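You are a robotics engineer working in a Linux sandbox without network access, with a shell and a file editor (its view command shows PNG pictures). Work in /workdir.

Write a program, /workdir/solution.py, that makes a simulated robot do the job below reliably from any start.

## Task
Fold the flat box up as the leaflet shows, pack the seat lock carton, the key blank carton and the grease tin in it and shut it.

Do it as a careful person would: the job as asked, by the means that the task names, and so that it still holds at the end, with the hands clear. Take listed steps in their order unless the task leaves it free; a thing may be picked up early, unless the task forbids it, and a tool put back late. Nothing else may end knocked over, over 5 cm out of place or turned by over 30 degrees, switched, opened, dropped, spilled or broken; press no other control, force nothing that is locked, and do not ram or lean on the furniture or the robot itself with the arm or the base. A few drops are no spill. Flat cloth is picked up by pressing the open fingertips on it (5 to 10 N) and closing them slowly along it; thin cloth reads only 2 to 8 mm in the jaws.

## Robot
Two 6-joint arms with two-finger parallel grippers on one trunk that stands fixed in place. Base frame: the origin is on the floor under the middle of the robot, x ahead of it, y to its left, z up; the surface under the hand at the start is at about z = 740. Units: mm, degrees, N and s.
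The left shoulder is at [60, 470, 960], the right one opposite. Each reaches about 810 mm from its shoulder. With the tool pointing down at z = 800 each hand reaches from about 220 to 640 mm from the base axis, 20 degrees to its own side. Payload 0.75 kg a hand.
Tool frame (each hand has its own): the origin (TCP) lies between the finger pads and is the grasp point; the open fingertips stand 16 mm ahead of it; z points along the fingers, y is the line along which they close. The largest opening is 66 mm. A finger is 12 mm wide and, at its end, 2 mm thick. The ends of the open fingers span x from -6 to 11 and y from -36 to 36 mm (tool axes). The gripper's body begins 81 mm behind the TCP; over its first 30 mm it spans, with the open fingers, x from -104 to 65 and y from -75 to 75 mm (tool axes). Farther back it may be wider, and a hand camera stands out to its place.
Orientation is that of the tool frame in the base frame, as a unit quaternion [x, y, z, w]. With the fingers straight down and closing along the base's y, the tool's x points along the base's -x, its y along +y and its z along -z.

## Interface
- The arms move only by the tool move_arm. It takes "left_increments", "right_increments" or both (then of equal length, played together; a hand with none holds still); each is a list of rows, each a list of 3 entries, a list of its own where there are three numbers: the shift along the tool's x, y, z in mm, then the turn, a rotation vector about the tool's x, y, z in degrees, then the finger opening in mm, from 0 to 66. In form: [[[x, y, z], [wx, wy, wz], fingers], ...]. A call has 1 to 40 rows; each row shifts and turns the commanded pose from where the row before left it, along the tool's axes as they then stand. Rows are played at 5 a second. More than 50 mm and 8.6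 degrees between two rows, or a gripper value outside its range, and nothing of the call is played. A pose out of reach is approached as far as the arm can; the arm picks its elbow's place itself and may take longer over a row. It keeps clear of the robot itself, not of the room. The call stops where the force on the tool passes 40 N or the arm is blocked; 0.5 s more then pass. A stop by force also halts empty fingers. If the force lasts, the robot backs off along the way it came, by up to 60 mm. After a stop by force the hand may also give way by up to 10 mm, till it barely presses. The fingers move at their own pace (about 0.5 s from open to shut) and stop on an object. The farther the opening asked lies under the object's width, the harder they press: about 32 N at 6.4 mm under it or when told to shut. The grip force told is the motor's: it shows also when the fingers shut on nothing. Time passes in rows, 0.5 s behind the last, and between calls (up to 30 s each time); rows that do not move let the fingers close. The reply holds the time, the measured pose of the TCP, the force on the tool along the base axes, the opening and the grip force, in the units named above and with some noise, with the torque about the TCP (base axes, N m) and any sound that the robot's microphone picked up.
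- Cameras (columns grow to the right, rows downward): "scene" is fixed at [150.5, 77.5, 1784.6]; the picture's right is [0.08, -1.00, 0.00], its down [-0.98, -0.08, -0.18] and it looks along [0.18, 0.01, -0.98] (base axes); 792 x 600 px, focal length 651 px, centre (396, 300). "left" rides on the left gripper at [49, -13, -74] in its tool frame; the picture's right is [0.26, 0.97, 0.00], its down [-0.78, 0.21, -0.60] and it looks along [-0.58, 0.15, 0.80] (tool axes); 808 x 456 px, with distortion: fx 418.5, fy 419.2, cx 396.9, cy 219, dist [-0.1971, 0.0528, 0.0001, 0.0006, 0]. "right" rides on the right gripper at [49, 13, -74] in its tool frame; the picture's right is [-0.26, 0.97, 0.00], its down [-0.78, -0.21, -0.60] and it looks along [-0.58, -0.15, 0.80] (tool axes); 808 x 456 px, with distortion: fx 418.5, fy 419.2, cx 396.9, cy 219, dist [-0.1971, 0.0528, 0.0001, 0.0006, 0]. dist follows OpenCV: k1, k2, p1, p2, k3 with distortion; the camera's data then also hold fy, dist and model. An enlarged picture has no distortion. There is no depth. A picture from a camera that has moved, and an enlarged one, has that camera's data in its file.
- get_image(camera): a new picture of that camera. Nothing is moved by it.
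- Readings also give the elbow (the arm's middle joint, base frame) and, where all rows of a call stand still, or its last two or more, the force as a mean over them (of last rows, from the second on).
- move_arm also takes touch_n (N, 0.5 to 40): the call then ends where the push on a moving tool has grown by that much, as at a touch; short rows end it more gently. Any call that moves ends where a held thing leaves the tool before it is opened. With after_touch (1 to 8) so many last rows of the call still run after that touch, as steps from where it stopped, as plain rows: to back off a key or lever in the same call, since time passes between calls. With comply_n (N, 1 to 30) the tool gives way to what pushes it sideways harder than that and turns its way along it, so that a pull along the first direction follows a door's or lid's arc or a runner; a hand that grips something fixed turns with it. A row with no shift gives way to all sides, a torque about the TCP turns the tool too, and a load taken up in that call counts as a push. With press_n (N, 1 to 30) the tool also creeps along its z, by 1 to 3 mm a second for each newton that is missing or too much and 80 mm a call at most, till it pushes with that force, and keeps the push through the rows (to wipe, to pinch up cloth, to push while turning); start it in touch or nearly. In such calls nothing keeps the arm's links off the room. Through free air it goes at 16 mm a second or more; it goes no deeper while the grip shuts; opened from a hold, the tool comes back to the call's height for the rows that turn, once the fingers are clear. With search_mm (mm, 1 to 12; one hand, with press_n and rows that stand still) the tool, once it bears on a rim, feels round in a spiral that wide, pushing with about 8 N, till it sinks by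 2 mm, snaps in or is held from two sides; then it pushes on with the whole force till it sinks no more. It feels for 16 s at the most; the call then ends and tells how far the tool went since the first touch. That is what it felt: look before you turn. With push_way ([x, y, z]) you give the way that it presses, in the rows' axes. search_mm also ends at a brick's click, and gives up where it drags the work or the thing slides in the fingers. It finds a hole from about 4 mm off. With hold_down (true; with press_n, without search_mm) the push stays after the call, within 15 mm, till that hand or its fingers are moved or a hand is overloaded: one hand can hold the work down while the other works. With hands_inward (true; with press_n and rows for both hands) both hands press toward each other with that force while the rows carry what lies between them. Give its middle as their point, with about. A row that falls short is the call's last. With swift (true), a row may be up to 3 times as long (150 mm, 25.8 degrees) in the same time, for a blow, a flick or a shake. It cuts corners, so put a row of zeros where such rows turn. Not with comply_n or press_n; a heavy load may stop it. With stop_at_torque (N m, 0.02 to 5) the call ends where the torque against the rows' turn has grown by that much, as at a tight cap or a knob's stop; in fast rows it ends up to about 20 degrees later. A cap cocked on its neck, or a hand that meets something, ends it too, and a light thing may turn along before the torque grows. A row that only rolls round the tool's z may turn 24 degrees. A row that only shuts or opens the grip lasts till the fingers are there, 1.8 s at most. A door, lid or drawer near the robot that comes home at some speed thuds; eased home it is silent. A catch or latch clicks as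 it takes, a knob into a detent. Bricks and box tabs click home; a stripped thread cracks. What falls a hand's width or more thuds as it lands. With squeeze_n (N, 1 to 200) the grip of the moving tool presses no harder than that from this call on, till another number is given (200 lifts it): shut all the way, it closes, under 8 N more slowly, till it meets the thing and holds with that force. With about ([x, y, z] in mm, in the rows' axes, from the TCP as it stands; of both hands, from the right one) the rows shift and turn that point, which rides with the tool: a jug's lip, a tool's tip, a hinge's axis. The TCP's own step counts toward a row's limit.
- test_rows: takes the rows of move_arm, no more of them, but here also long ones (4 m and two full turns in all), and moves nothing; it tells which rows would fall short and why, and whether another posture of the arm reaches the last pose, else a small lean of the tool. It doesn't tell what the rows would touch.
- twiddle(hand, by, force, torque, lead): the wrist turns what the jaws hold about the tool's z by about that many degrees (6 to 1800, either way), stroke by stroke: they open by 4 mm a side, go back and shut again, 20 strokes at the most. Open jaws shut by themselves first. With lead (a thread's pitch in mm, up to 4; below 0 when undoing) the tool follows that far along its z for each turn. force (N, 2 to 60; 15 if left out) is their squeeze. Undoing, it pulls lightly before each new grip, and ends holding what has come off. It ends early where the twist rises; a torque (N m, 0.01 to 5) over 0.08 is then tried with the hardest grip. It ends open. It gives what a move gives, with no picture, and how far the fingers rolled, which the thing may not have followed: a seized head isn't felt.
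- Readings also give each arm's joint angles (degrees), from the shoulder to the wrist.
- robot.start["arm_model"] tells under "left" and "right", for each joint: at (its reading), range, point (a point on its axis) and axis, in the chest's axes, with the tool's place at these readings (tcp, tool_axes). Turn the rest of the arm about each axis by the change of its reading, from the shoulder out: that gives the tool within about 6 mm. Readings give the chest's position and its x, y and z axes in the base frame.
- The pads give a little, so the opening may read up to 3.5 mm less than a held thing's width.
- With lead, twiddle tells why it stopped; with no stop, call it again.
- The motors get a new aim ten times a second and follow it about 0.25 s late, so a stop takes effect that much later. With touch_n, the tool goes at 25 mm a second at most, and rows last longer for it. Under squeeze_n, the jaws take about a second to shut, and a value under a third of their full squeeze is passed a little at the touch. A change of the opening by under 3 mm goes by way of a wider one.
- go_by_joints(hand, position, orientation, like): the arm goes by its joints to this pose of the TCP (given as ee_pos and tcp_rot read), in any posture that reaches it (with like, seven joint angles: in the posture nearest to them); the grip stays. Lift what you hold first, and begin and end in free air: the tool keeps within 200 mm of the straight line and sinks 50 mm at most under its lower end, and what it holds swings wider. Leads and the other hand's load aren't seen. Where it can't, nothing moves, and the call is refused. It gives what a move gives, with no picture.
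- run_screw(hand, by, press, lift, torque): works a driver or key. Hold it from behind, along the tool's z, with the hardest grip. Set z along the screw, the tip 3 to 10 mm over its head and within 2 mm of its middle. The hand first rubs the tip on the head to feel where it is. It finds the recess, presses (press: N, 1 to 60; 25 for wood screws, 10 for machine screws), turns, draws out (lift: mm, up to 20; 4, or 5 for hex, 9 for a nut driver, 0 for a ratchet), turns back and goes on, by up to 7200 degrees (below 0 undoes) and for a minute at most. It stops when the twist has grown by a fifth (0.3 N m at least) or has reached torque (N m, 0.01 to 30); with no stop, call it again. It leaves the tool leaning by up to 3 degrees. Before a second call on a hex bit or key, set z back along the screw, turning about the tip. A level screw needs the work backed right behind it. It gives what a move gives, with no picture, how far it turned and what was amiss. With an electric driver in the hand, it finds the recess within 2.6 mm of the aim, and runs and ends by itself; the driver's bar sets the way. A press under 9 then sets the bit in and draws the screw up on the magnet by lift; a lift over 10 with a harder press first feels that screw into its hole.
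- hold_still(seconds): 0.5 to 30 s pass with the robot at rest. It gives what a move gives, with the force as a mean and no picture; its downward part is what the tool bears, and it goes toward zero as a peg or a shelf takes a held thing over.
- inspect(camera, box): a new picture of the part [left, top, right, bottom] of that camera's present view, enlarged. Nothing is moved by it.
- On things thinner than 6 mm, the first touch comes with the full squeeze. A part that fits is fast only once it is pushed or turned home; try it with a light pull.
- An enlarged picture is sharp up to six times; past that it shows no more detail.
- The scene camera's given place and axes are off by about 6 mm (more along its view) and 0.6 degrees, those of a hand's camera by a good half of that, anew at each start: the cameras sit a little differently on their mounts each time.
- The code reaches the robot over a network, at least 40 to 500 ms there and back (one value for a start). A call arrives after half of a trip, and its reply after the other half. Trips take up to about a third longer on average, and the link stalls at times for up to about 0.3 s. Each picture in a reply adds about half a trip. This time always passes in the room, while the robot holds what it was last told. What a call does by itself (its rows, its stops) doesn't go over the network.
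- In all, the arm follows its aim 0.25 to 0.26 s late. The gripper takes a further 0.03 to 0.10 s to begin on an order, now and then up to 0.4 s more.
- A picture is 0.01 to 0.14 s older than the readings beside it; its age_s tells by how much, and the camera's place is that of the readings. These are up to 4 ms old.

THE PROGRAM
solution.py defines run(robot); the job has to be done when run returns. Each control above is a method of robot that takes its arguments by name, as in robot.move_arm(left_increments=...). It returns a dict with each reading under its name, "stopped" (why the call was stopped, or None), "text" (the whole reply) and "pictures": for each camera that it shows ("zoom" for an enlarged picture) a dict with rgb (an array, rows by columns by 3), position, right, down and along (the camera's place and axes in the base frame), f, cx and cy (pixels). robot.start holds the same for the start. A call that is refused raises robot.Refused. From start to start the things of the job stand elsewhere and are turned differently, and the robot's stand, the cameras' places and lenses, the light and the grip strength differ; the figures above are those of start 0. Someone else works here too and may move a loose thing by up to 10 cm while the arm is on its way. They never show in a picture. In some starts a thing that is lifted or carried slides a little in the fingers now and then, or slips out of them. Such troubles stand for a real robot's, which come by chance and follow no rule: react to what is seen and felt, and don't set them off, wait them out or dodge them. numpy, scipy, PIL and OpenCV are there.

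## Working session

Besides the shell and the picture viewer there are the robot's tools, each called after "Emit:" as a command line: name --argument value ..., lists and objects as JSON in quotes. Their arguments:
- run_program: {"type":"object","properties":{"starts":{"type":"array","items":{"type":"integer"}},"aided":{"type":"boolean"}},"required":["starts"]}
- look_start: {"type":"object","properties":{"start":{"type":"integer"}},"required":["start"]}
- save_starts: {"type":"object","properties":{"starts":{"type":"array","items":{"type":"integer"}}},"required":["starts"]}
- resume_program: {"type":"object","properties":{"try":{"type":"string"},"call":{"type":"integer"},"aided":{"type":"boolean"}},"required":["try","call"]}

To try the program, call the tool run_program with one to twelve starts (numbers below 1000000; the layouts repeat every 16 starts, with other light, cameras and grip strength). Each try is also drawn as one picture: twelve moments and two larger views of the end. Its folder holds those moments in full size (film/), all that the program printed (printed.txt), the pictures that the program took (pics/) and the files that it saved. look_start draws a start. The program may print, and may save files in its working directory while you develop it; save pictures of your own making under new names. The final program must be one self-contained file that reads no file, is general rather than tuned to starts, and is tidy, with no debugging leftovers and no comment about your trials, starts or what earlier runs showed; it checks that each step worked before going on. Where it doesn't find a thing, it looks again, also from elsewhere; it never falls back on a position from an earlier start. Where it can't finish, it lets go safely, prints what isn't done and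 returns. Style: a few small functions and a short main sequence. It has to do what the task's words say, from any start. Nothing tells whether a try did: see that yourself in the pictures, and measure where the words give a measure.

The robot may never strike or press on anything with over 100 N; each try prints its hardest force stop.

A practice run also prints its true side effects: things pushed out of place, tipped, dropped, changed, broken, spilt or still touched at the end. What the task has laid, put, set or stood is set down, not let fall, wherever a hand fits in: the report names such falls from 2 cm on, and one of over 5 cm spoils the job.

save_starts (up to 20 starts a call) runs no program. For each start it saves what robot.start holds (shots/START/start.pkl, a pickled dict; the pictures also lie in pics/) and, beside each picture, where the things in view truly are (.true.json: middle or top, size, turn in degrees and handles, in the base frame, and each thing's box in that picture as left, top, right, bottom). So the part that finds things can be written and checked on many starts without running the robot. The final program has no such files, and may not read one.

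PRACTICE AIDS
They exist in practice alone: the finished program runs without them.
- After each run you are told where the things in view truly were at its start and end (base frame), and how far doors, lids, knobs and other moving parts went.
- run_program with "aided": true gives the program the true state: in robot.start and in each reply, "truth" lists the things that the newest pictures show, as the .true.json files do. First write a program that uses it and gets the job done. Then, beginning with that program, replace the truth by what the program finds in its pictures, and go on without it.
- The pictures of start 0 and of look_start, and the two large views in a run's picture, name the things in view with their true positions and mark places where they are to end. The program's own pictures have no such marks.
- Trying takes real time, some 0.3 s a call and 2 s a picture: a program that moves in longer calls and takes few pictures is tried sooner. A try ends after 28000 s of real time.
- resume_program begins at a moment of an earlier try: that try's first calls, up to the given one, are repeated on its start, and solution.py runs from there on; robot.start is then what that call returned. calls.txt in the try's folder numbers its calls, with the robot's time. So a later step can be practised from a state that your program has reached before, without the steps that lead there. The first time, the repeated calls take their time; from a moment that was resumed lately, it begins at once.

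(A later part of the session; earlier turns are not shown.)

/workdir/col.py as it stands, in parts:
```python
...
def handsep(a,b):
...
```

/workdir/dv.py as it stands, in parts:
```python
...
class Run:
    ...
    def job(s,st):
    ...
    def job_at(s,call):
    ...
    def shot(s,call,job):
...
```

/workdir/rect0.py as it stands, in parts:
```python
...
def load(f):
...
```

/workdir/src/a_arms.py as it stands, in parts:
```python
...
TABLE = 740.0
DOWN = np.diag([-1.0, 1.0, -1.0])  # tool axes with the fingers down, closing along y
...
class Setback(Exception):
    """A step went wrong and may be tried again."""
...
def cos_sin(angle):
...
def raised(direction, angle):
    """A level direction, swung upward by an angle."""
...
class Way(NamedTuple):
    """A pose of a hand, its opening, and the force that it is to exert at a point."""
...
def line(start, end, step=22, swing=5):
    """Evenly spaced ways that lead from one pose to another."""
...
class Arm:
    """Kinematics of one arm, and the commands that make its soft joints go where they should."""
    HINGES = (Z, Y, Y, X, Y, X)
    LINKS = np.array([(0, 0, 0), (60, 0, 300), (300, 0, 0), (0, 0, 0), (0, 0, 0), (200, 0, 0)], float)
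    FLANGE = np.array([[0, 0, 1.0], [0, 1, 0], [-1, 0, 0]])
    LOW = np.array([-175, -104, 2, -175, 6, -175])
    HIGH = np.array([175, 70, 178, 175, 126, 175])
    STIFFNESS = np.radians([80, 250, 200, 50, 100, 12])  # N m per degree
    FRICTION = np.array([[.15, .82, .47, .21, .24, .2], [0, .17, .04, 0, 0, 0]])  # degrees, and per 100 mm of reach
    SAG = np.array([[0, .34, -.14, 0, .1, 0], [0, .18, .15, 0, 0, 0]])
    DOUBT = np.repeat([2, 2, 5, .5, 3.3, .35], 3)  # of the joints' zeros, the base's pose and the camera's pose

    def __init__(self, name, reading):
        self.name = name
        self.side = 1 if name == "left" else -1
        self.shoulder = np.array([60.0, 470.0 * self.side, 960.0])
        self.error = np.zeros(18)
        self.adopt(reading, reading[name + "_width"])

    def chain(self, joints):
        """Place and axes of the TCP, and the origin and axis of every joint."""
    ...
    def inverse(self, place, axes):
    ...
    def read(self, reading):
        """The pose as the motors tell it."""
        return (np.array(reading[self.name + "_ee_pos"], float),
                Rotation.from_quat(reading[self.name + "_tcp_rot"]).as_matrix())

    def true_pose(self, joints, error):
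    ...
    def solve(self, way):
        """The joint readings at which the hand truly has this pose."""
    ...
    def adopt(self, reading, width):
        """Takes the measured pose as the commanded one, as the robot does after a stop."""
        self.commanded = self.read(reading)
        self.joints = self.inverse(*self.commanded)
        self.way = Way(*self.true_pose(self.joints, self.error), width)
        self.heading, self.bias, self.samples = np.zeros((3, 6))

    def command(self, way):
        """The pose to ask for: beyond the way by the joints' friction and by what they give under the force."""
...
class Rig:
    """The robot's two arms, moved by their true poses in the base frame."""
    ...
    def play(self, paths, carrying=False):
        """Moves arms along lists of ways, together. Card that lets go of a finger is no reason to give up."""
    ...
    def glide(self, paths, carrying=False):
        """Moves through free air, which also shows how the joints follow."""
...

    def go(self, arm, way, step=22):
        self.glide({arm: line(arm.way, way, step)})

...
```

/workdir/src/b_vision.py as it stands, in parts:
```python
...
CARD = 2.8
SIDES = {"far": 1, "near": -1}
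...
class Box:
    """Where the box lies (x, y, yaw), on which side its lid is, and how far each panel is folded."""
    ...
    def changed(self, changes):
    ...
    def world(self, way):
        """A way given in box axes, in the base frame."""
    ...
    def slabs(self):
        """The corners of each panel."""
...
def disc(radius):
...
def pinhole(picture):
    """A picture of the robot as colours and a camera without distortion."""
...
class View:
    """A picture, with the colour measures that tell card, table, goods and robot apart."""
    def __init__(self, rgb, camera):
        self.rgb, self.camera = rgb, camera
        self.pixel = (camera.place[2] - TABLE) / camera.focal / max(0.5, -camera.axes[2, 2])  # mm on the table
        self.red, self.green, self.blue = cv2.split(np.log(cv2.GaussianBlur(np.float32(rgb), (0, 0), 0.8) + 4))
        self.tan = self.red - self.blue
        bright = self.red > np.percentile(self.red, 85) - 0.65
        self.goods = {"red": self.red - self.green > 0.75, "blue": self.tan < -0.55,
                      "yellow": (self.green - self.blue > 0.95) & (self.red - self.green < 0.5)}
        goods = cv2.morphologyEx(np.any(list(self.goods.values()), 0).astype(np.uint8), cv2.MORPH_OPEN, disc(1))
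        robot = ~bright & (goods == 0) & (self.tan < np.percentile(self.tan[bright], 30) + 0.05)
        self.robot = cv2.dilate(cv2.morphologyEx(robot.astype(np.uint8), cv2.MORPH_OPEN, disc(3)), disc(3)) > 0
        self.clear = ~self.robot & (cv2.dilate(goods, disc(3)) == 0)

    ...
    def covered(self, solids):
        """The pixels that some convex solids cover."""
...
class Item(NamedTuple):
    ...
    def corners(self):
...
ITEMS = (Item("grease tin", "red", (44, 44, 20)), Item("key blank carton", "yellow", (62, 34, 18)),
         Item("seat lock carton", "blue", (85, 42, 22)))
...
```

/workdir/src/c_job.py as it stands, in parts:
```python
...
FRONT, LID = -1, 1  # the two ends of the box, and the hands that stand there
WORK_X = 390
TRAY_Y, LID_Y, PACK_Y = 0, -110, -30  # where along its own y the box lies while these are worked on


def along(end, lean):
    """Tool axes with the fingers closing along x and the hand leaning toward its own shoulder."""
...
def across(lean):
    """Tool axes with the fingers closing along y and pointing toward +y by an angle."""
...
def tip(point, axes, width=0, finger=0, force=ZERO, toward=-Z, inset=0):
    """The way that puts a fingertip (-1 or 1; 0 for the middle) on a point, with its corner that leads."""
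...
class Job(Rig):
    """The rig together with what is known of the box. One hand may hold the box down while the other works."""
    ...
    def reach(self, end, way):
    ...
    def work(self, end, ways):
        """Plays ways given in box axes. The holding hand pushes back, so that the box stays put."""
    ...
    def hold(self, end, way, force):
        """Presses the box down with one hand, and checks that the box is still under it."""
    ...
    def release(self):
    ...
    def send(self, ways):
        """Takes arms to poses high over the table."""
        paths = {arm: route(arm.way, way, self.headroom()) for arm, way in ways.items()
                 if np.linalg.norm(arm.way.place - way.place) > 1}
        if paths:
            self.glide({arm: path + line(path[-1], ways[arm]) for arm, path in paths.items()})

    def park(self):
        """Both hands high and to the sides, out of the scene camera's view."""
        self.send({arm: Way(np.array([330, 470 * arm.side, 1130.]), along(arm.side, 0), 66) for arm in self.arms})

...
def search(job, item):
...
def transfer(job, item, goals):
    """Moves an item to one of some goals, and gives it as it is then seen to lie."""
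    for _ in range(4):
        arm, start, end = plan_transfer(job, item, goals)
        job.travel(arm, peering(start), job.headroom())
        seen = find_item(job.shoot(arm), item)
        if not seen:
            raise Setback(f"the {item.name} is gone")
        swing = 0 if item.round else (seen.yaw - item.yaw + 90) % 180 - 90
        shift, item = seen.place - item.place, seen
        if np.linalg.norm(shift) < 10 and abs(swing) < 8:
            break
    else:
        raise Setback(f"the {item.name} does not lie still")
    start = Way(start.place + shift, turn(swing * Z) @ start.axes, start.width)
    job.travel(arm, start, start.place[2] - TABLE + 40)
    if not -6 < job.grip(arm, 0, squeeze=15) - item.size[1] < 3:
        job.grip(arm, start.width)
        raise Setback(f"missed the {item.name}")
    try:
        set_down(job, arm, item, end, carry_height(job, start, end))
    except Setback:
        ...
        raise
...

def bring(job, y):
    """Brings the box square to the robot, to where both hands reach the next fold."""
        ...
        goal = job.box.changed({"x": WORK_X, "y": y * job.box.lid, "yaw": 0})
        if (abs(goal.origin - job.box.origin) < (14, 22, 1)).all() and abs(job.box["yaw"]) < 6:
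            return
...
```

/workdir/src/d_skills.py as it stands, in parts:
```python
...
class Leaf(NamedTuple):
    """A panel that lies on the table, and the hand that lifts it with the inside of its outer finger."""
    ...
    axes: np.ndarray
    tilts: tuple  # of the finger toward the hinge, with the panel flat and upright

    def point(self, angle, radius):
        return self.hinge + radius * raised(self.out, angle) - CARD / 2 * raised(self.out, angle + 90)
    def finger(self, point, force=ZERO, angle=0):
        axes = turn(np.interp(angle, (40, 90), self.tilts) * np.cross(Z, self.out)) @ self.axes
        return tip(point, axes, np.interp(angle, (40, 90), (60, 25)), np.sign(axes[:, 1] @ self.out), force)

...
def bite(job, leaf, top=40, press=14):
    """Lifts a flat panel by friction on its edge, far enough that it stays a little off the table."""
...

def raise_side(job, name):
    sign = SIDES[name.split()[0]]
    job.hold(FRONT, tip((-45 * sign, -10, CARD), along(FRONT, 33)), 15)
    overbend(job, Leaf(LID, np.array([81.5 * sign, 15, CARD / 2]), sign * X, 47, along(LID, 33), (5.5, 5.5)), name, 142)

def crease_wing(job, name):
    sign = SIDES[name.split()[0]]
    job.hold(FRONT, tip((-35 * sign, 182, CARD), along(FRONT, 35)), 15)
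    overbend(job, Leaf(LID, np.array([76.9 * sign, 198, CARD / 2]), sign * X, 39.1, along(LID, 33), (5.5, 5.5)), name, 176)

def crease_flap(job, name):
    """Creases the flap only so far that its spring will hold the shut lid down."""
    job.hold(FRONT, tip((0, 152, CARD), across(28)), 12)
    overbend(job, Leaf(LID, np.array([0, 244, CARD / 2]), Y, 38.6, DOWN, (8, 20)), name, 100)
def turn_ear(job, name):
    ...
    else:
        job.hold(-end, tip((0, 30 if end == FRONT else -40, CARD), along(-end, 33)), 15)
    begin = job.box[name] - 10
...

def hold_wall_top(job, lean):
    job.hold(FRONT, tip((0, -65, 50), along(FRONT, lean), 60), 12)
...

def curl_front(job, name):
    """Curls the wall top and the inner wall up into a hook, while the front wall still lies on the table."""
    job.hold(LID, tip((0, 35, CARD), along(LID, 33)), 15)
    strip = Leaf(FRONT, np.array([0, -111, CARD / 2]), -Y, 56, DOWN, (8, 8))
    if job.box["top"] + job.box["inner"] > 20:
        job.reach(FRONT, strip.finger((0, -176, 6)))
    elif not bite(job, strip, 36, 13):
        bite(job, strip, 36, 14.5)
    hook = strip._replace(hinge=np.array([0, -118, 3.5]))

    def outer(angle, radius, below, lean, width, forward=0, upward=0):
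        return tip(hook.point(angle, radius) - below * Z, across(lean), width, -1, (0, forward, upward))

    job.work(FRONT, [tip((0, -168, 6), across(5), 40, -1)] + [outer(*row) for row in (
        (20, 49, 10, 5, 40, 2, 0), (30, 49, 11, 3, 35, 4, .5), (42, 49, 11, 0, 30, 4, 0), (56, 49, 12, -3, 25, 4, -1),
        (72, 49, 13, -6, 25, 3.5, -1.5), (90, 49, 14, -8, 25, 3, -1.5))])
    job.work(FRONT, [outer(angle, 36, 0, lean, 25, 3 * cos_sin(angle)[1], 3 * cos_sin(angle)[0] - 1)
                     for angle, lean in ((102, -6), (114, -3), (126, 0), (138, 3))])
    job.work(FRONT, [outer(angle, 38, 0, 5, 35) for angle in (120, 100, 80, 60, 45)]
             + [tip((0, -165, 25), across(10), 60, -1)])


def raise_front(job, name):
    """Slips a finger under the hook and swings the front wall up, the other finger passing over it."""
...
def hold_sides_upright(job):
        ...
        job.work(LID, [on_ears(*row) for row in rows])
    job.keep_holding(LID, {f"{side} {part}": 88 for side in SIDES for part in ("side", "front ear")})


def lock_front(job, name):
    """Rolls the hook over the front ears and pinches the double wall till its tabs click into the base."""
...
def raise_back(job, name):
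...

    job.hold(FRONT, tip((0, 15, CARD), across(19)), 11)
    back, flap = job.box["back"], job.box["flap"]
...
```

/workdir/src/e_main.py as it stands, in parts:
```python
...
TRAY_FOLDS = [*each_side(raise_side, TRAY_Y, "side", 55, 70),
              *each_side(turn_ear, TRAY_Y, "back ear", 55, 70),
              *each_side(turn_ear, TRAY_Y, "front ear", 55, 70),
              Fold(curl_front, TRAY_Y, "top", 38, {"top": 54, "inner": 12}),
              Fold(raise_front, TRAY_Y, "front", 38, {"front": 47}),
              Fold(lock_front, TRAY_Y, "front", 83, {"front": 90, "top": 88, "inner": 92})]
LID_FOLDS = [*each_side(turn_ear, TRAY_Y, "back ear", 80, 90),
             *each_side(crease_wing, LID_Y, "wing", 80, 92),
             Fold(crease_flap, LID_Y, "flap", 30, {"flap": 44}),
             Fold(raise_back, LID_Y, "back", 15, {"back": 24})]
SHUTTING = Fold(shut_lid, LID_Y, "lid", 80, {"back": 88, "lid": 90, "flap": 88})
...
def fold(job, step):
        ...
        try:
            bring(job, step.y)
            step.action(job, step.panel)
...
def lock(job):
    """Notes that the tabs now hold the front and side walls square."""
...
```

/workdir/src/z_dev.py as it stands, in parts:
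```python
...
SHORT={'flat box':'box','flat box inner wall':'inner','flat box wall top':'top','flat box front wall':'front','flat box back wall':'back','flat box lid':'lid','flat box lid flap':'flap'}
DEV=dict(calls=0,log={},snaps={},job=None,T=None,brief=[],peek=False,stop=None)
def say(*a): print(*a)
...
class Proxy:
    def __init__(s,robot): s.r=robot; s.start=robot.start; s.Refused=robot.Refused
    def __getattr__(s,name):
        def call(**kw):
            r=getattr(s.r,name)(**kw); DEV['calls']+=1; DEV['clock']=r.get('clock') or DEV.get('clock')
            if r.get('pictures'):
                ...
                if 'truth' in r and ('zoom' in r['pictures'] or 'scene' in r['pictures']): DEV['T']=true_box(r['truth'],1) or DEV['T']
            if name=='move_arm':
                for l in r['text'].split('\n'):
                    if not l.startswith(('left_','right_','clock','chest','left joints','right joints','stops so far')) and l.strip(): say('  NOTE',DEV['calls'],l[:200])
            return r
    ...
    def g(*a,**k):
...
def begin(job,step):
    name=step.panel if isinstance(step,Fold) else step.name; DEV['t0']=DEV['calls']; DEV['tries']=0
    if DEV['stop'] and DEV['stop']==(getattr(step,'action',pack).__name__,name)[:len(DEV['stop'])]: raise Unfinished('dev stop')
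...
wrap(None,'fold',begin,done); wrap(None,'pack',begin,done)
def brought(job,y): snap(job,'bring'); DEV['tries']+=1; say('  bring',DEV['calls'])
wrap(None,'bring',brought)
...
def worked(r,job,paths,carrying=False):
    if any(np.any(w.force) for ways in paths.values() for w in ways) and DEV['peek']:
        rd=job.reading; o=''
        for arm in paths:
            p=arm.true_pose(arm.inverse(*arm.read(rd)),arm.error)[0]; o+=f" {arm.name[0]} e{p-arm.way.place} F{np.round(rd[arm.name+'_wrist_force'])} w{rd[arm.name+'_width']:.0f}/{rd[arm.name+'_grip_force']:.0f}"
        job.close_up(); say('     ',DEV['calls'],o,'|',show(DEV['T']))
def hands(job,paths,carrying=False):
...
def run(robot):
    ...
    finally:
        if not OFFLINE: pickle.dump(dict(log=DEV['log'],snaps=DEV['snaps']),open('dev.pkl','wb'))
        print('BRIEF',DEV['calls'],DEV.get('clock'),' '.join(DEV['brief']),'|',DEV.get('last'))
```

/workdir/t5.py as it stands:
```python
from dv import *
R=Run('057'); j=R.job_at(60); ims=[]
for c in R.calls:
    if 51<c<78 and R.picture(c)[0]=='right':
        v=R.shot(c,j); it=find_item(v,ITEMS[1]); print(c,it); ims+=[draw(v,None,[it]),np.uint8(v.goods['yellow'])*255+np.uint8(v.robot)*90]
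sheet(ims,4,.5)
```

View /workdir/pics/m.png

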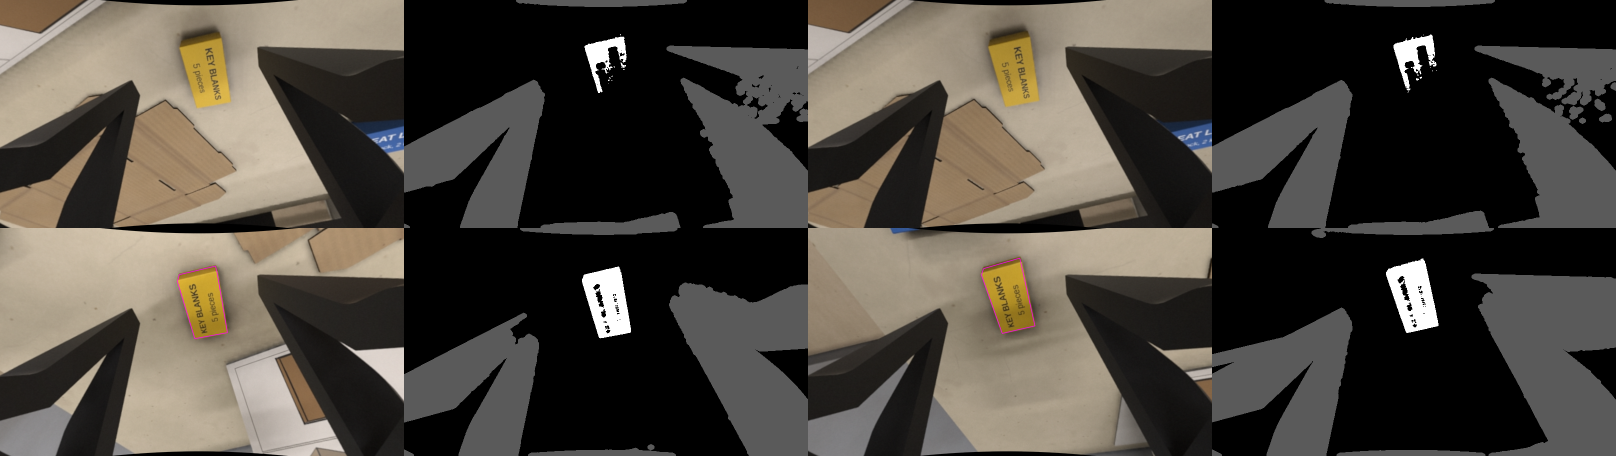

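```bash
cd /workdir; cat > t6.py <<'EOF'
from dv import *
np.set_printoptions(precision=2)
R=Run('057'); j=R.job_at(60)
def stat(v,m,tag): print(tag,'r-g',np.percentile((v.red-v.green)[m],[5,50,95]),'g-b',np.percentile((v.green-v.blue)[m],[5,50,95]),'red',np.percentile(v.red[m],[5,50,95]))
it=ITEMS[1]._replace(place=np.array([491.5,-121.6,740]),yaw=166)
for c in (54,66):
    v=R.shot(c,j); stat(v,cv2.erode(np.uint8(v.covered([it.corners()])),disc(5))>0,'yel'); stat(v,v.covered(j.box.slabs())&v.clear&(v.red>4.3),'card'); stat(v,(v.red<4.2),'dark')
for s in range(16):
    st=pickle.load(open(f'shots/{s}/start.pkl','rb')); o=f'{s}'
    for cam in ('scene','left','right'):
        v=View(*pinhole(st['pictures'][cam])); o+=' |'
        for k,(a,b) in dict(red=(v.red-v.green,.5),yellow=(v.green-v.blue,.6),blue=(-v.tan,.4)).items():
            m=cv2.erode(np.uint8((a>b)&(np.maximum(v.red,v.blue)>4.2)),disc(2))>0
            if k=='yellow': m&=v.red-v.green<.45
            o+=f' {k[0]} {np.median(a[m]):.2f}({m.sum()})' if m.sum()>20 else f' {k[0]} -'
    print(o)
EOF
python3 t6.py
```

```text
yel r-g [0.17 0.2  0.25] g-b [0.62 0.92 1.01] red [4.66 5.26 5.41]
card r-g [0.16 0.17 0.18] g-b [0.22 0.25 0.27] red [4.97 5.11 5.14]
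dark r-g [0.   0.07 0.12] g-b [0.   0.08 0.18] red [3.02 3.54 4.12]
yel r-g [0.19 0.21 0.24] g-b [0.89 1.19 1.28] red [4.84 5.21 5.38]
card r-g [0.14 0.18 0.19] g-b [0.21 0.25 0.27] red [4.98 5.14 5.18]
dark r-g [0.03 0.07 0.13] g-b [0.   0.07 0.15] red [3.14 3.64 4.07]
0 | r 1.18(218) y 1.13(80) b 0.99(641) | r 1.14(1406) y 1.15(1198) b - | r - y 1.19(1669) b 1.00(4407)
1 | r 1.11(413) y 1.09(330) b 0.95(752) | r 0.98(953) y - b - | r - y 1.12(1670) b 1.01(3246)
2 | r 1.05(212) y 1.10(738) b 0.94(862) | r 1.04(1611) y - b - | r - y 1.03(3196) b -
3 | r 1.01(284) y 1.11(640) b 1.02(954) | r 1.12(2085) y 1.24(405) b - | r - y 1.14(593) b 1.02(510)
4 | r 0.94(120) y 1.08(1645) b 1.07(1435) | r 0.93(295) y - b - | r - y 1.10(2188) b 1.06(179)
5 | r 0.92(198) y 1.03(46) b 1.11(690) | r 0.99(609) y - b - | r - y 1.25(2689) b 0.93(3745)
6 | r 0.99(296) y 1.09(567) b 0.91(527) | r 1.03(557) y - b 0.97(313) | r - y 1.14(4392) b 0.91(2904)
7 | r 1.19(367) y 1.13(416) b 1.12(307) | r 1.24(1616) y - b - | r - y 1.15(1174) b 0.96(1247)
8 | r 1.02(260) y 1.03(447) b - | r - y - b 0.88(341) | r - y 1.12(1972) b 1.00(1770)
9 | r 0.92(116) y 1.08(523) b 1.04(559) | r 1.10(1241) y - b - | r - y 1.04(3241) b 1.04(2180)
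10 | r 1.18(236) y 1.05(800) b 1.07(217) | r 1.15(1795) y - b - | r - y 1.14(714) b 0.99(1759)
11 | r 0.97(127) y 1.18(199) b 1.00(1178) | r 0.99(746) y - b - | r - y 1.20(1308) b 0.94(1200)
12 | r 0.97(311) y 1.09(738) b 0.94(726) | r 1.03(595) y - b - | r - y - b 0.92(2374)
13 | r 0.97(426) y 1.04(302) b 0.99(1140) | r 0.95(604) y - b - | r - y 1.08(1478) b 1.03(1500)
14 | r 0.90(174) y 1.05(555) b 0.99(34) | r 0.99(595) y 1.18(2283) b - | r - y 1.17(1630) b 0.95(3569)
15 | r 1.14(411) y 1.12(548) b 1.02(826) | r 1.04(1557) y - b - | r - y 1.17(1110) b 1.04(4831)
```

```bash
cd /workdir; grep -h "NOTE" runs/04[5-9]*/printed.txt runs/05[0-4]*/printed.txt | cut -c1-260 | sort | uniq -c | sort -rn | head -8; grep -h "^bias" runs/04[0-9]*/printed.txt runs/05[0-4]*/printed.txt | sort | uniq -c | sort -rn | head -24
```

```text
      2   NOTE stopped in row 4 (right hand): the force on the tool passed its limit at 40 N (the readings are from after the stop); the commanded pose is now the measured one
      1   NOTE stopped in row 7 (right hand): the force on the tool passed its limit at 46 N (the readings are from after the stop); the commanded pose is now the measured one
      1   NOTE stopped in row 6 (right hand): the force on the tool passed its limit at 40 N (the readings are from after the stop); the commanded pose is now the measured one
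      1   NOTE stopped in row 4 (left hand): the force on the tool passed its limit at 40 N (the readings are from after the stop) (hand on the other arm); the commanded pose is now the measured one
      1   NOTE stopped in row 3 (left hand): the force on the tool passed its limit at 40 N (the readings are from after the stop); the commanded pose is now the measured one
      1   NOTE stopped in row 3 (left hand): the force on the tool passed its limit at 40 N (the readings are from after the stop) (hand on the other arm); the commanded pose is now the measured one
      1   NOTE stopped in row 2 (right hand): the held thing left the tool; the commanded pose is now the measured one
      1   NOTE right hand out of reach, approached as far as the arm can: row 8 (row 8: the arm would meet the other arm; short by 5.0 mm and 0.0 degrees)
      4 bias right [ 1.  7.  5. -3.  1.  3.]
      4 bias left [ 0.  8.  5. -0. -2. -1.]
      3 bias right [ 0.  6.  7. -1. -1.  0.]
      3 bias left [ 1.  8.  6. -1. -3. -1.]
      1 bias right [-2.  8.  3.  2. -2. -1.]
      1 bias right [-1.  7.  9. -1. -2. -3.]
      1 bias right [-1.  3. 11.  1. -2. -1.]
      1 bias right [-1.  3. 10. -0. -1. -2.]
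      1 bias right [-0. 10.  2. -2. -1.  0.]
      1 bias right [-0.  8.  2. -0. -0. -1.]
      1 bias right [ 0. 10.  1. -3. -1.  2.]
      1 bias right [ 0.  9.  3. -1. -3. -0.]
      1 bias left [-2.  7.  6. -3. -1.  0.]
      1 bias left [-1.  4.  9. -1. -1.  1.]
      1 bias left [ 2.  5. 10. -1. -2.  1.]
      1 bias left [ 1.  6.  8. -0. -3. -0.]
      1 bias left [ 1.  6.  7. -4. -2.  4.]
      1 bias left [ 1.  6.  7. -3.  1.  4.]
      1 bias left [ 1.  6.  5. -2.  2.  1.]
```

```bash
cd /workdir; python3 - <<'EOF'
def sub(p,*pairs):
    s=open(p).read()
    for a,b in pairs:
        assert s.count(a)==1,(p,s.count(a),a); s=s.replace(a,b)
    open(p,'w').write(s)
open('ed.py','w').write('''def sub(p,*pairs):
    p='/workdir/src/'+[f for f in sorted(__import__('os').listdir('/workdir/src')) if f[0]==p][0]; s=open(p).read()
    for a,b in pairs:
        assert s.count(a)==1,(p,s.count(a),a); s=s.replace(a,b)
    open(p,'w').write(s)
def func(p,name,text):
    """replace a top-level function or class"""
    import re
    p='/workdir/src/'+[f for f in sorted(__import__('os').listdir('/workdir/src')) if f[0]==p][0]; s=open(p).read()
    m=re.search(rf'^(def|class) {name}\\b.*?(?=\\n\\n\\n\\S|\\n*\\Z)',s,re.S|re.M); assert m,name
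    open(p,'w').write(s[:m.start()]+text.strip('\\n')+s[m.end():])
''')
from ed import sub,func
sub('a',("SAG = np.array([[0, .34, -.14, 0, .1, 0],","SAG = np.array([[0, 1.04, .46, 0, 0, 0],"),
("""        self.error = np.zeros(18)
        self.adopt(""","""        self.error = np.zeros(18)
        self.bias, self.samples = np.zeros((2, 6))
        self.adopt("""),
("""        self.commanded = self.read(reading)
        self.joints = self.inverse(*self.commanded)
        self.way = Way(*self.true_pose(self.joints, self.error), width)
        self.heading, self.bias, self.samples = np.zeros((3, 6))
""","""        self.joints, self.heading, self.unsure = self.inverse(*self.read(reading)), np.zeros(6), True
        self.commanded = self.command(Way(*self.true_pose(self.joints, self.error), width))
"""),
('"""Takes the measured pose as the commanded one, as the robot does after a stop."""','"""Takes the arm to be commanded to where it is, as it is at the start and after a stop."""'),
("""                for arm in paths:
                    arm.adopt(self.reading, self.reading[arm.name + "_width"])
""","""                for arm in self.arms if "force" in stop else paths:
                    arm.adopt(self.reading, self.reading[arm.name + "_width"] if arm in paths else arm.way.width)
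"""),
("""    def go(self, arm, way, step=22):""",'''    def resume(self, arm):
        """In free air, tells the robot the pose from which the arm's next rows are counted."""
        place, axes = arm.commanded
        self.reading = self.robot.go_by_joints(
            hand=arm.name, position=place.tolist(), orientation=Rotation.from_matrix(axes).as_quat().tolist(),
            like=self.reading[arm.name + "_joint angles"])
        arm.heading, arm.unsure = np.zeros(6), False

    def go(self, arm, way, step=22):'''))
sub('c',("""            self.glide({arm: path + line(path[-1], ways[arm]) for arm, path in paths.items()})
""","""            self.glide({arm: path + line(path[-1], ways[arm]) for arm, path in paths.items()})
        for arm in ways:
            if arm.unsure and not self.holder:
                self.resume(arm)
"""))
sub('b',("self.red - self.green > 0.75","self.red - self.green > 0.6"),("self.tan < -0.55","self.tan < -0.5"),("self.green - self.blue > 0.95) & (self.red - self.green < 0.5","self.green - self.blue > 0.62) & (self.red - self.green < 0.4"),
("""        bright = self.red > np.percentile(self.red, 85) - 0.65
""","""        shade = np.percentile(self.red, 85) - self.red
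"""),
("""        robot = ~bright & (goods == 0) & (self.tan < np.percentile(self.tan[bright], 30) + 0.05)
""","""        grey = self.tan < np.percentile(self.tan[shade < 0.65], 30) + 0.05
        robot = (shade > np.where(grey, 0.65, 1.2)) & (goods == 0)
"""))
sub('d',("""    tilts: tuple  # of the finger toward the hinge, with the panel flat and upright
""","""    tilts: tuple  # of the finger toward the hinge, with the panel flat and upright
    opening: float = 60
"""),("(40, 90), (60, 25))","(40, 90), (self.opening, 25))"),
("job.hold(-end, tip((0, 30 if end == FRONT else -40, CARD), along(-end, 33)), 15)","hold_base(job, -end, -35 * end)"),
("""    job.hold(LID, tip((0, 35, CARD), along(LID, 33)), 15)
    beside""","""    hold_base(job, LID, 35)
    beside"""),
("def hold_wall_top(job, lean):","""def hold_base(job, end, y, lean=33, force=15):
    job.hold(end, tip((0, y, CARD), across(-end * lean)), force)


def hold_wall_top(job, lean):"""),
("job.hold(FRONT, tip((0, 152, CARD), across(28)), 12)","hold_base(job, FRONT, 152, 28, 12)"),
("job.hold(FRONT, tip((0, 15, CARD), across(19)), 11)","hold_base(job, FRONT, 15, 19, 11)"),
("""for part in ("side", "front ear")})
""","""for part in ("side", "front ear")})
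    if min(job.box[side + " side"] for side in SIDES) < 79:
        raise Setback("a side has not come upright")
"""))
func('d','curl_front','''
def curl_front(job, name):
    """Curls the wall top and the inner wall up into a hook. The front wall is held flat, so that it is the
    wall top's crease that bears the most."""
    strip = Leaf(FRONT, np.array([0, -111, CARD / 2]), -Y, 56, DOWN, (12, 12), 40)
    hook = strip._replace(hinge=np.array([0, -118, 3.5]))

    def under(angle, depth, lift=0, press=0):
        cos, sin = cos_sin(max(0, 50 - angle))
        normal = raised(-Y, angle + 90)
        point = np.maximum(hook.point(angle, 49 - depth * cos) - depth * sin * normal, (0, -np.inf, 1))
        return tip(point, across(45), 20, -1, lift * normal - press * raised(-Y, angle))

    hold_base(job, LID, -86, 45)
    if job.box["top"] < 8 and not bite(job, strip, 34, 13):
        bite(job, strip, 34, 14.5)
    job.reach(FRONT, tip((0, -192, 4), across(45), 20, -1))
    job.work(FRONT, [tip((0, y, 1), across(45), 20, -1, (0, forward, 0)) for y, forward in ((-180, 0), (-170, 0), (-162, 1))]
             + [under(*row) for row in ((14, 10, 1.5, 3), (22, 12, 2.5, 2), (30, 15, 3, 1.5), (38, 18, 3.5, 1),
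                                        (46, 20, 4, 0), (55, 20, 4.5))])
    job.work(FRONT, [under(angle, depth, 3.5) for angle, depth in ((66, 18), (80, 16), (94, 14), (106, 13), (118, 13))])
    job.work(FRONT, [under(angle, 11) for angle in (105, 90, 75, 60, 48)] + [under(46, depth) for depth in (0, -15)])
''')
sub('e',('"top", 38, {"top": 54, "inner": 12})','"top", 42, {"top": 60})'))
sub('z',("""            if name=='move_arm':
""","""            if name=='move_arm':
                DEV['track'].append((DEV['calls'],list(kw),DEV.get('act'),[(a.joints,a.heading,a.bias,a.inverse(*a.commanded),a.inverse(*a.read(r)),a.way.force,r[a.name+'_wrist_force'],a.unsure) for a in DEV['job'].arms]))
"""),("DEV=dict(calls=0,","DEV=dict(track=[],calls=0,"),("snaps=DEV['snaps'])","snaps=DEV['snaps'],track=DEV['track'])"),
("and DEV['peek']:","and DEV['peek'] and (DEV['peek'] is True or DEV.get('act') in DEV['peek']):"),
("DEV['t0']=DEV['calls'];","DEV['t0']=DEV['calls']; DEV['act']=getattr(step,'action',pack).__name__;"),
("print('BRIEF',DEV['calls'],","print('BRIEF',DEV['calls'],f'cpu{time.process_time():.0f}',"),
("    def __getattr__(s,name):\n","    def __getattr__(s,name):\n        if name.startswith('_'): raise AttributeError(name)\n"))
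EOF
sed -i "s/peek='peek' in a/peek=a.get('peek',False)/" build; python3 t5.py; python3 tv1.py 2>&1 | tail -16
```

```text
54 Item(name='key blank carton', colour='yellow', size=(62, 34, 18), place=array([ 490.6, -120.2,  736.7]), yaw=np.float64(165.9957692963465))
60 Item(name='key blank carton', colour='yellow', size=(62, 34, 18), place=array([ 490.5, -120.5,  736.6]), yaw=np.float64(165.97774963865663))
66 Item(name='key blank carton', colour='yellow', size=(62, 34, 18), place=array([ 493.5, -121.2,  737.5]), yaw=np.float64(165.8975869587656))
76 Item(name='key blank carton', colour='yellow', size=(62, 34, 18), place=array([ 423.2, -251.7,  737.3]), yaw=np.float64(0.7379931117159961))
0 1 0.81 [ 7.2 -0.5] 0.4 212 0.17 t 0.8  tin - yel - blue [-1.7 -1.3 -0.4] -1.1
1 1 0.67 [ 3.7 -0.3] -0.5 194 0.23 t 0.8  tin [-2.4  2.5 -0.1] 0.0 yel [ 4.8  3.2 -0.5] 6.4 blue [ 2.6 -0.7 -0.5] 0.7
2 1 0.75 [1.8 1.5] 0.7 206 0.14 t 0.8  tin [ 2.4  0.9 -0. ] 0.0 yel [-1.4  0.3 -0.9] -0.0 blue [-0.1  0.3 -0.4] -0.7
3 1 0.78 [-10.4  -7.8] 0.7 196 0.29 t 0.7  tin [ 2.2  0.5 -0.2] 0.0 yel [ 0.3 -2.  -0.8] 1.0 blue [-0.3 -1.8 -1.3] -1.8
4 -1 0.94 [ 6.2 -2. ] 0.1 270 0.13 t 0.7  tin [ 0.   0.1 -0.2] 0.0 yel [-1.5 -1.1 -1. ] 0.9 blue [ 1.5  0.2 -0.9] 0.3
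5 1 0.47 [-5.2  0.6] -0.2 209 0.21 t 0.7  tin [ 0.8  1.9 -0.1] 0.0 yel - blue [ 1.9 -1.4 -0. ] -0.4
6 1 0.68 [ 4.3 -6.8] -0.3 181 0.17 t 0.7  tin [-1.4  1.9 -0.1] 0.0 yel [ 1.3 -0.5 -0.1] -0.1 blue [ 1.5 -0.6 -0.6] 1.3
7 1 0.78 [-0.7  4.6] 0.5 216 0.22 t 0.8  tin [ 3.3  3.9 -0.1] 0.0 yel [-2.4  1.7 -0.3] -5.3 blue -
8 1 0.61 [-7.4 -0.4] 0.4 188 0.20 t 0.8  tin [ 2.9  0.2 -0.1] 0.0 yel [-2.9 -0.5 -0.4] 2.3 blue -
9 1 0.65 [4.5 4.1] -0.2 187 0.22 t 0.8  tin [-1.4  1.4 -0.1] 0.0 yel [ 1.3 -0.9 -0.1] -0.3 blue [ 2.1 -0.1 -0.6] -0.4
10 -1 0.64 [ 2.5 -1. ] 0.1 192 0.18 t 0.8  tin - yel [ 0.3 -0.2 -0.2] -1.0 blue [-0.7 -0.6 -0.2] 0.4
11 1 0.72 [-4.5 10.5] 0.1 202 0.42 t 0.8  tin [-1.   0.6 -0. ] 0.0 yel - blue [ 1.4 -0.4 -1.3] -0.3
12 -1 0.59 [-7.4 95.8] -4.0 87 0.71 t 0.8  tin [ -8.9 -98.7  -0.1] 0.0 yel [  26.7 -120.    -0.4] 5.4 blue [  34.6 -113.5   -0.2] 3.5
13 1 0.58 [-4.1 -1.5] -0.1 176 0.24 t 0.8  tin [ 0.5  0.7 -0.2] 0.0 yel [-0.  -0.6 -0.3] 1.4 blue [ 1.3 -0.6 -0.8] -0.6
14 -1 0.70 [-4.4  4.7] -0.1 170 0.19 t 0.8  tin [ 0.9  2.6 -0.1] 0.0 yel [ 2.3  0.8 -0.6] -0.2 blue -
15 1 0.43 [  4.2 -10. ] 0.0 144 0.28 t 0.8  tin [-1.1  1.8 -0.1] 0.0 yel [ 2.3 -1.2 -0.5] -0.7 blue [ 1.8 -2.  -0.2] -0.0
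```

```bash
cd /workdir; cat > dry.py <<'EOF'
# dry run of the folds: joint margins and clearances over the tolerated box places
from dv import *
st=pickle.load(open('shots/0/start.pkl','rb'))
class Fake:
    start=st; Refused=KeyError
    def reply(s,**k):
        r=dict(st,stopped=None,text='')
        for a in s.job.arms:
            p,R=a.chain(a.joints)[:2]; r.update({a.name+'_ee_pos':p,a.name+'_tcp_rot':Rotation.from_matrix(R).as_quat(),a.name+'_grip_force':5,a.name+'_width':10})
        return r
    move_arm=go_by_joints=reply
S={}
def look(job,expected=None):
    job.send({arm:Way(np.array([300,300*arm.side,TABLE+190]),along(arm.side,8),66) for arm in job.arms if arm is not job.holder}); job.box=job.box.changed(expected or {})
Job.look=look; play=Rig.play; margin=Arm.margin
def low(k,v,tag):
    if v<S.get((ACT,k),(999,))[0]: S[ACT,k]=v,tag
def p2(job,paths,carrying=False):
    for a,w in paths.items():
        J=np.array([a.solve(x) for x in w]); m=np.minimum(J-a.LOW,a.HIGH-J).min(0); low('joint',m.min(),f'{a.name[0]}J{m.argmin()+1}'); low('jump',60-abs(np.diff(np.r_[[a.joints],J],axis=0)).max(),a.name[0])
        for x in w:
            W=world(*x[:3]); k=min((k for k in W if k[0]!='f'),key=lambda k:W[k][:,2].min()); low('table',W[k][:,2].min()-TABLE,k)
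            P=np.vstack(list(W.values())); low('body',np.maximum(P[:,0]-190,P[:,2]-850).min(),a.name[0])
    for i in range(max(map(len,paths.values()))):
        w=[paths[a][min(i,len(paths[a])-1)] if a in paths else a.way for a in job.arms]
        if np.linalg.norm(w[0].place-w[1].place)<260 and FULL: g=handsep(w[0][:3],w[1][:3]); low('hands',g[0],g[1]+'/'+g[2])
    play(job,paths,carrying)
Rig.play=p2; Arm.margin=lambda s,w:1
for dx,dy,da in [(0,0,0)]+list(product((-1,1),repeat=3)):
    FULL=not dx; r=Fake(); job=r.job=Job(r); job.box=Box(1,{})
    for step in TRAY_FOLDS+[None]+LID_FOLDS+[SHUTTING]:
        if not step: lock(job); continue
        ACT=step.action.__name__+' '+step.panel; job.box=job.box.changed(dict(x=WORK_X+dx*SLACK[0],y=step.y+dy*SLACK[1],yaw=da*SLACK[2]))
        if len(sys.argv)<2 or step.action.__name__ in sys.argv: job.look(); step.action(job,step.panel); job.release()
        job.look(step.expected) if len(sys.argv)<2 else setattr(job,'box',job.box.changed(step.expected))
for act in dict.fromkeys(a for a,_ in S): print(f'{act:26}',*(f'{k} {v[0]:.0f} {v[1]};' for (a,k),v in S.items() if a==act))
EOF
python3 - <<'EOF'
from ed import *
sub('c',("""worked on

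""","""worked on
SLACK = np.array([14, 22, 6])  # how far the box's x, y and yaw may be off that place

"""),("""        if (abs(goal.origin - job.box.origin) < (14, 22, 1)).all() and abs(job.box["yaw"]) < 6:""","""        if (np.abs([goal[name] - job.box[name] for name in ("x", "y", "yaw")]) < SLACK).all():"""))
EOF
time python3 dry.py
```

```text
raise_side far side        joint -12 lJ2; jump 35 l; table 40 cam; body 57 r; hands 18 rail/d405;
raise_side near side       joint 2 lJ5; jump 42 l; table 40 cam; body -11 l; hands 18 rail/d405;
turn_ear far back ear      joint 3 lJ2; jump 42 l; table 41 rail; body 76 r; hands 10 d405/d405;
turn_ear near back ear     joint 6 lJ5; jump 50 l; table 41 rail; body -28 l; hands 10 d405/d405;
turn_ear far front ear     joint 3 rJ2; jump 42 r; table 41 rail; body 76 l; hands 29 rail/d405;
turn_ear near front ear    joint 6 rJ5; jump 50 r; table 41 rail; body -28 r; hands 31 rail/d405;
curl_front top             joint 7 lJ2; jump 45 r; table 16 rail; body 76 l; hands 14 f-1/f1;
raise_front front          joint 18 lJ5; jump 47 r; table 41 rail; body 76 l; hands 22 rail/f1;
lock_front front           joint 9 rJ2; jump 47 r; table 10 cam; body 76 l; hands 28 f1/rail;
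crease_wing far wing       joint 6 lJ2; jump 47 l; table 39 cam; body 61 r; hands 16 rail/d405;
crease_wing near wing      joint 2 rJ2; jump 40 l; table 39 cam; body -18 l; hands 16 rail/d405;
crease_flap flap           joint 11 rJ2; jump 50 l; table 51 rail; body 76 r; hands 12 rail/rail;
raise_back back            joint 5 lJ2; jump 23 l; table 25 rail; body 76 r; hands 57 rail/wrist;
shut_lid lid               joint 10 lJ6; jump 36 r; table 26 cam; body 70 l; hands 32 f1/f1;
real	0m12.017s
user	0m12.144s
sys	0m0.032s
```

```bash
cd /workdir; cat > dry2.py <<'EOF'
exec(open('dry.py').read().split('for dx,dy,da in')[0]); FULL=False
def p3(job,paths,carrying=False):
    for a,w in paths.items():
        J=np.array([a.solve(x) for x in w]); m=np.minimum(J-a.LOW,a.HIGH-J); i=m.min(1).argmin(); low('joint',m.min(),f'{a.name[0]}{m[i].argmin()+1}')
        a.way=w[-1]
Rig.play=p3; Rig.glide=p3; Rig.resume=lambda s,a:None
r=Fake(); job=r.job=Job(r); job.box=Box(1,{}); job.reading=r.reply()
for step in TRAY_FOLDS+[None]+LID_FOLDS+[SHUTTING]:
    if not step: lock(job); continue
    ACT=0; o=f'{step.action.__name__+" "+step.panel:26}'; box=job.box
    for dx in (-12,12):
        for dy in (-45,-30,-15,0,15,30,45):
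            S.clear()
            for da in (-5,5):
                job.box=box.changed(dict(x=WORK_X+dx,y=step.y+dy,yaw=da)); job.look(); step.action(job,step.panel); job.release()
            v=S[0,'joint']; o+=f' {v[0]:3.0f}{v[1]}'
        o+=' |'
    print(o); job.box=box.changed(step.expected)
EOF
python3 dry2.py
```

```text
raise_side far side         -7l2  -1l2   3l2   6l2   9l2  11l2  13l2 | -12l2 -12l2  -6l2  -1l2   3l2   6l2   8l2 |
raise_side near side         5l5   4l5   3l5   3l5   2l5   3l5   3l5 |   8l5   6l5   5l5   5l5   5l5   5l5   5l5 |
turn_ear far back ear        7l2  10l2  12l2  14l2  15l2  17l2  18l2 |  -1l2   3l2   6l2   9l2  11l2  13l2  14l2 |
turn_ear near back ear      10l5   9l5   8l5   8l5   7l5   7l5   7l5 |  13l5  12l5  11l5  10l5  10l5   9l5   9l5 |
turn_ear far front ear      18r2  17r2  15r2  14r2  12r2  10r2   7r2 |  14r2  13r2  11r2   9r2   6r2   3r2  -1r2 |
turn_ear near front ear      7r5   7r5   7r5   8r5   8r5   9r5  10r5 |   9r5   9r5  10r5  10r5  11r5  12r5  13r5 |
curl_front top               7l2  10l2  12l2  14l2  16l2  18l2  19l5 |   4l2   7l2   9l2  11l2  13l2  15l2  17l2 |
raise_front front           20l5  20l5  19l5  19l5  19l5  19l5  19l5 |  19l2  21l2  22l5  22l5  21l5  21l5  21l5 |
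lock_front front            18l6  17l6  16l6  15l6  14l6  11r2   8r2 |  16r2  17l2  17r2  14r2  11r2   7r2   3r2 |
turn_ear far back ear       11r2  14l2  16l2  18l2  20l2  22l2  23r5 |   6l2   9l2  12l2  15l2  17l2  19l2  21l2 |
turn_ear near back ear      20l5  19l5  18l5  17l5  17l5  16l5  16l5 |  23l5  21l5  21l5  20l5  19l5  19l5  18l5 |
crease_wing far wing        10l2  12l2  14l2  15l2  16r2  14r2  11r2 |   5l2   7l2   9l2  11l2  13l2  11r2   8r2 |
crease_wing near wing        3l5   3l5   4l5   5l5   5l5   5r2   1r2 |   4l5   5l5   6l5   6l5   4r2  -0r2  -8r2 |
crease_flap flap             1r2  22r2  20r2  18r2  16r2  14r2  11r2 |  21r2  19r2  17r2  15r2  13r2  10r2   7r2 |
raise_back back              5l2   6l2   6l2   7l2   8l2   8l2  17l2 |   4l2   5l2   6l2   6l2   7l2   8l2   8l2 |
shut_lid lid                13l2  15l6  14l6  13l6  12l6  12l6  11l6 |   8l2  12l2  15l2  17l6  16l6  16l6  15l6 |
```

```bash
cd /workdir; python3 - <<'EOF'
from ed import *
sub('c',("SLACK = np.array([14, 22, 6])","SLACK = np.array([12, 20, 5.5])"),("TRAY_Y, LID_Y, PACK_Y = 0, -110, -30","TRAY_Y, LID_Y, PACK_Y = 10, -115, -30"))
sub('d',('''def hold_base(job, end, y, lean=33, force=15):
    job.hold(end, tip((0, y, CARD), across(-end * lean)), force)


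''',''),("hold_base(job, -end, -35 * end)","hold_down(job, -end, 0, -35 * end)"),("hold_base(job, LID, 35)","hold_down(job, LID, 0, 35)"),("hold_base(job, LID, -86, 45)","hold_down(job, LID, 0, -86, 45)"),
("hold_base(job, FRONT, 152, 28, 12)","hold_down(job, FRONT, 0, 152, 28, 12)"),("hold_base(job, FRONT, 15, 19, 11)","hold_down(job, FRONT, 0, 15, 19, 11)"),
("def raise_side(job, name):",'''def hold_down(job, end, x, y, lean=33, force=15):
    job.hold(end, tip((x, y, CARD), across(-end * lean)), force)


def side_leaf(sign, x, y, length):
    """A panel that is hinged along y. The hand leans more on the far side, for reach."""
    return Leaf(LID, np.array([x * sign, y, CARD / 2]), sign * X, length, along(LID, 30 + 6 * sign), (5.5, 5.5))


def raise_side(job, name):'''),
("job.hold(FRONT, tip((-45 * sign, -10, CARD), along(FRONT, 33)), 15)","hold_down(job, FRONT, -45 * sign, 0)"),
("Leaf(LID, np.array([81.5 * sign, 15, CARD / 2]), sign * X, 47, along(LID, 33), (5.5, 5.5))","side_leaf(sign, 81.5, 10, 47)"),
("job.hold(FRONT, tip((-35 * sign, 182, CARD), along(FRONT, 35)), 15)","hold_down(job, FRONT, -35 * sign, 185, 35)"),
("Leaf(LID, np.array([76.9 * sign, 198, CARD / 2]), sign * X, 39.1, along(LID, 33), (5.5, 5.5))","side_leaf(sign, 76.9, 198, 39.1)"))
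EOF
python3 dry.py
```

```text
raise_side far side        joint -4 lJ2; jump 38 l; table 35 cam; body 76 l; hands 29 rail/rail;
raise_side near side       joint 9 lJ5; jump 53 r; table 41 rail; body -7 l; hands 12 rail/rail;
turn_ear far back ear      joint 7 lJ2; jump 46 l; table 41 rail; body 76 r; hands 10 d405/d405;
turn_ear near back ear     joint 7 lJ5; jump 50 l; table 41 rail; body -27 l; hands 10 d405/d405;
turn_ear far front ear     joint 3 rJ2; jump 41 r; table 41 rail; body 76 l; hands 29 rail/d405;
turn_ear near front ear    joint 7 rJ5; jump 52 r; table 41 rail; body -27 r; hands 31 rail/d405;
curl_front top             joint 10 lJ2; jump 45 r; table 16 rail; body 76 l; hands 14 f-1/f1;
raise_front front          joint 18 lJ5; jump 47 r; table 41 rail; body 76 l; hands 22 rail/f1;
lock_front front           joint 7 rJ2; jump 45 r; table 10 cam; body 76 l; hands 28 f1/rail;
crease_wing far wing       joint 8 lJ2; jump 49 l; table 35 cam; body 76 r; hands 30 f-1/rail;
crease_wing near wing      joint 3 lJ5; jump 50 r; table 37 rail; body -10 l; hands 16 rail/rail;
crease_flap flap           joint 13 rJ2; jump 50 l; table 51 rail; body 76 r; hands 12 rail/rail;
raise_back back            joint 5 lJ2; jump 23 l; table 25 rail; body 76 r; hands 57 rail/wrist;
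shut_lid lid               joint 12 lJ6; jump 37 r; table 26 cam; body 75 l; hands 32 f1/f1;
```

```bash
cd /workdir; python3 - <<'EOF'
from ed import *
sub('d',('''def side_leaf(sign, x, y, length):
    """A panel that is hinged along y. The hand leans more on the far side, for reach."""
    return Leaf(LID, np.array([x * sign, y, CARD / 2]), sign * X, length, along(LID, 30 + 6 * sign), (5.5, 5.5))''','''def side_leaf(sign, x, y, length, lean):
    """A panel that is hinged along y. The hand leans more on the far side, for reach."""
    return Leaf(LID, np.array([x * sign, y, CARD / 2]), sign * X, length, along(LID, lean + 6 * sign), (5.5, 5.5))'''),
("hold_down(job, FRONT, -45 * sign, 0)","hold_down(job, FRONT, -45 * sign, 5 + 12 * sign, 36)"),("side_leaf(sign, 81.5, 10, 47)","side_leaf(sign, 81.5, 15 + 10 * sign, 47, 30)"),
("side_leaf(sign, 76.9, 198, 39.1)","side_leaf(sign, 76.9, 198, 39.1, 25)"),("-35 * sign, 185, 35)","-35 * sign, 185, 38)"),
("hold_down(job, -end, 0, -35 * end)","hold_down(job, -end, 0, -38 * end, 35)"))
sub('c',("def bring(job, y):","def bring(job, y, slack=SLACK):"),("""for name in ("x", "y", "yaw")]) < SLACK).all():""","""for name in ("x", "y", "yaw")]) < slack).all():"""))
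sub('e',("""    for _ in range(4):
        if job.box[step.panel]""","""    for attempt in range(4):
        if job.box[step.panel]"""),("bring(job, step.y)","bring(job, step.y, SLACK * (0.7 if attempt else 1))"))
sub('z',("def brought(job,y):","def brought(job,y,*a):"))
EOF
python3 dry.py raise_side crease_wing turn_ear; ./build dev peek=curl_front,lock_front,shut_lid
```

```text
raise_side far side        joint 0 lJ2; jump 44 l; table 35 rail; body 76 l; hands 32 f-1/rail;
raise_side near side       joint 10 lJ5; jump 48 l; table 35 rail; body -7 l; hands 19 rail/rail;
turn_ear far back ear      joint 7 lJ2; jump 46 l; table 37 rail; body 54 l; hands 10 d405/d405;
turn_ear near back ear     joint 7 lJ5; jump 50 l; table 37 rail; body -27 l; hands 10 d405/d405;
turn_ear far front ear     joint 3 rJ2; jump 41 r; table 37 rail; body 66 l; hands 35 rail/d405;
turn_ear near front ear    joint 7 rJ5; jump 51 r; table 37 rail; body -27 r; hands 37 rail/d405;
crease_wing far wing       joint 7 lJ2; jump 47 l; table 31 rail; body 67 l; hands 28 f-1/f1;
crease_wing near wing      joint 5 rJ2; jump 49 l; table 31 rail; body -9 l; hands 14 rail/rail;
```

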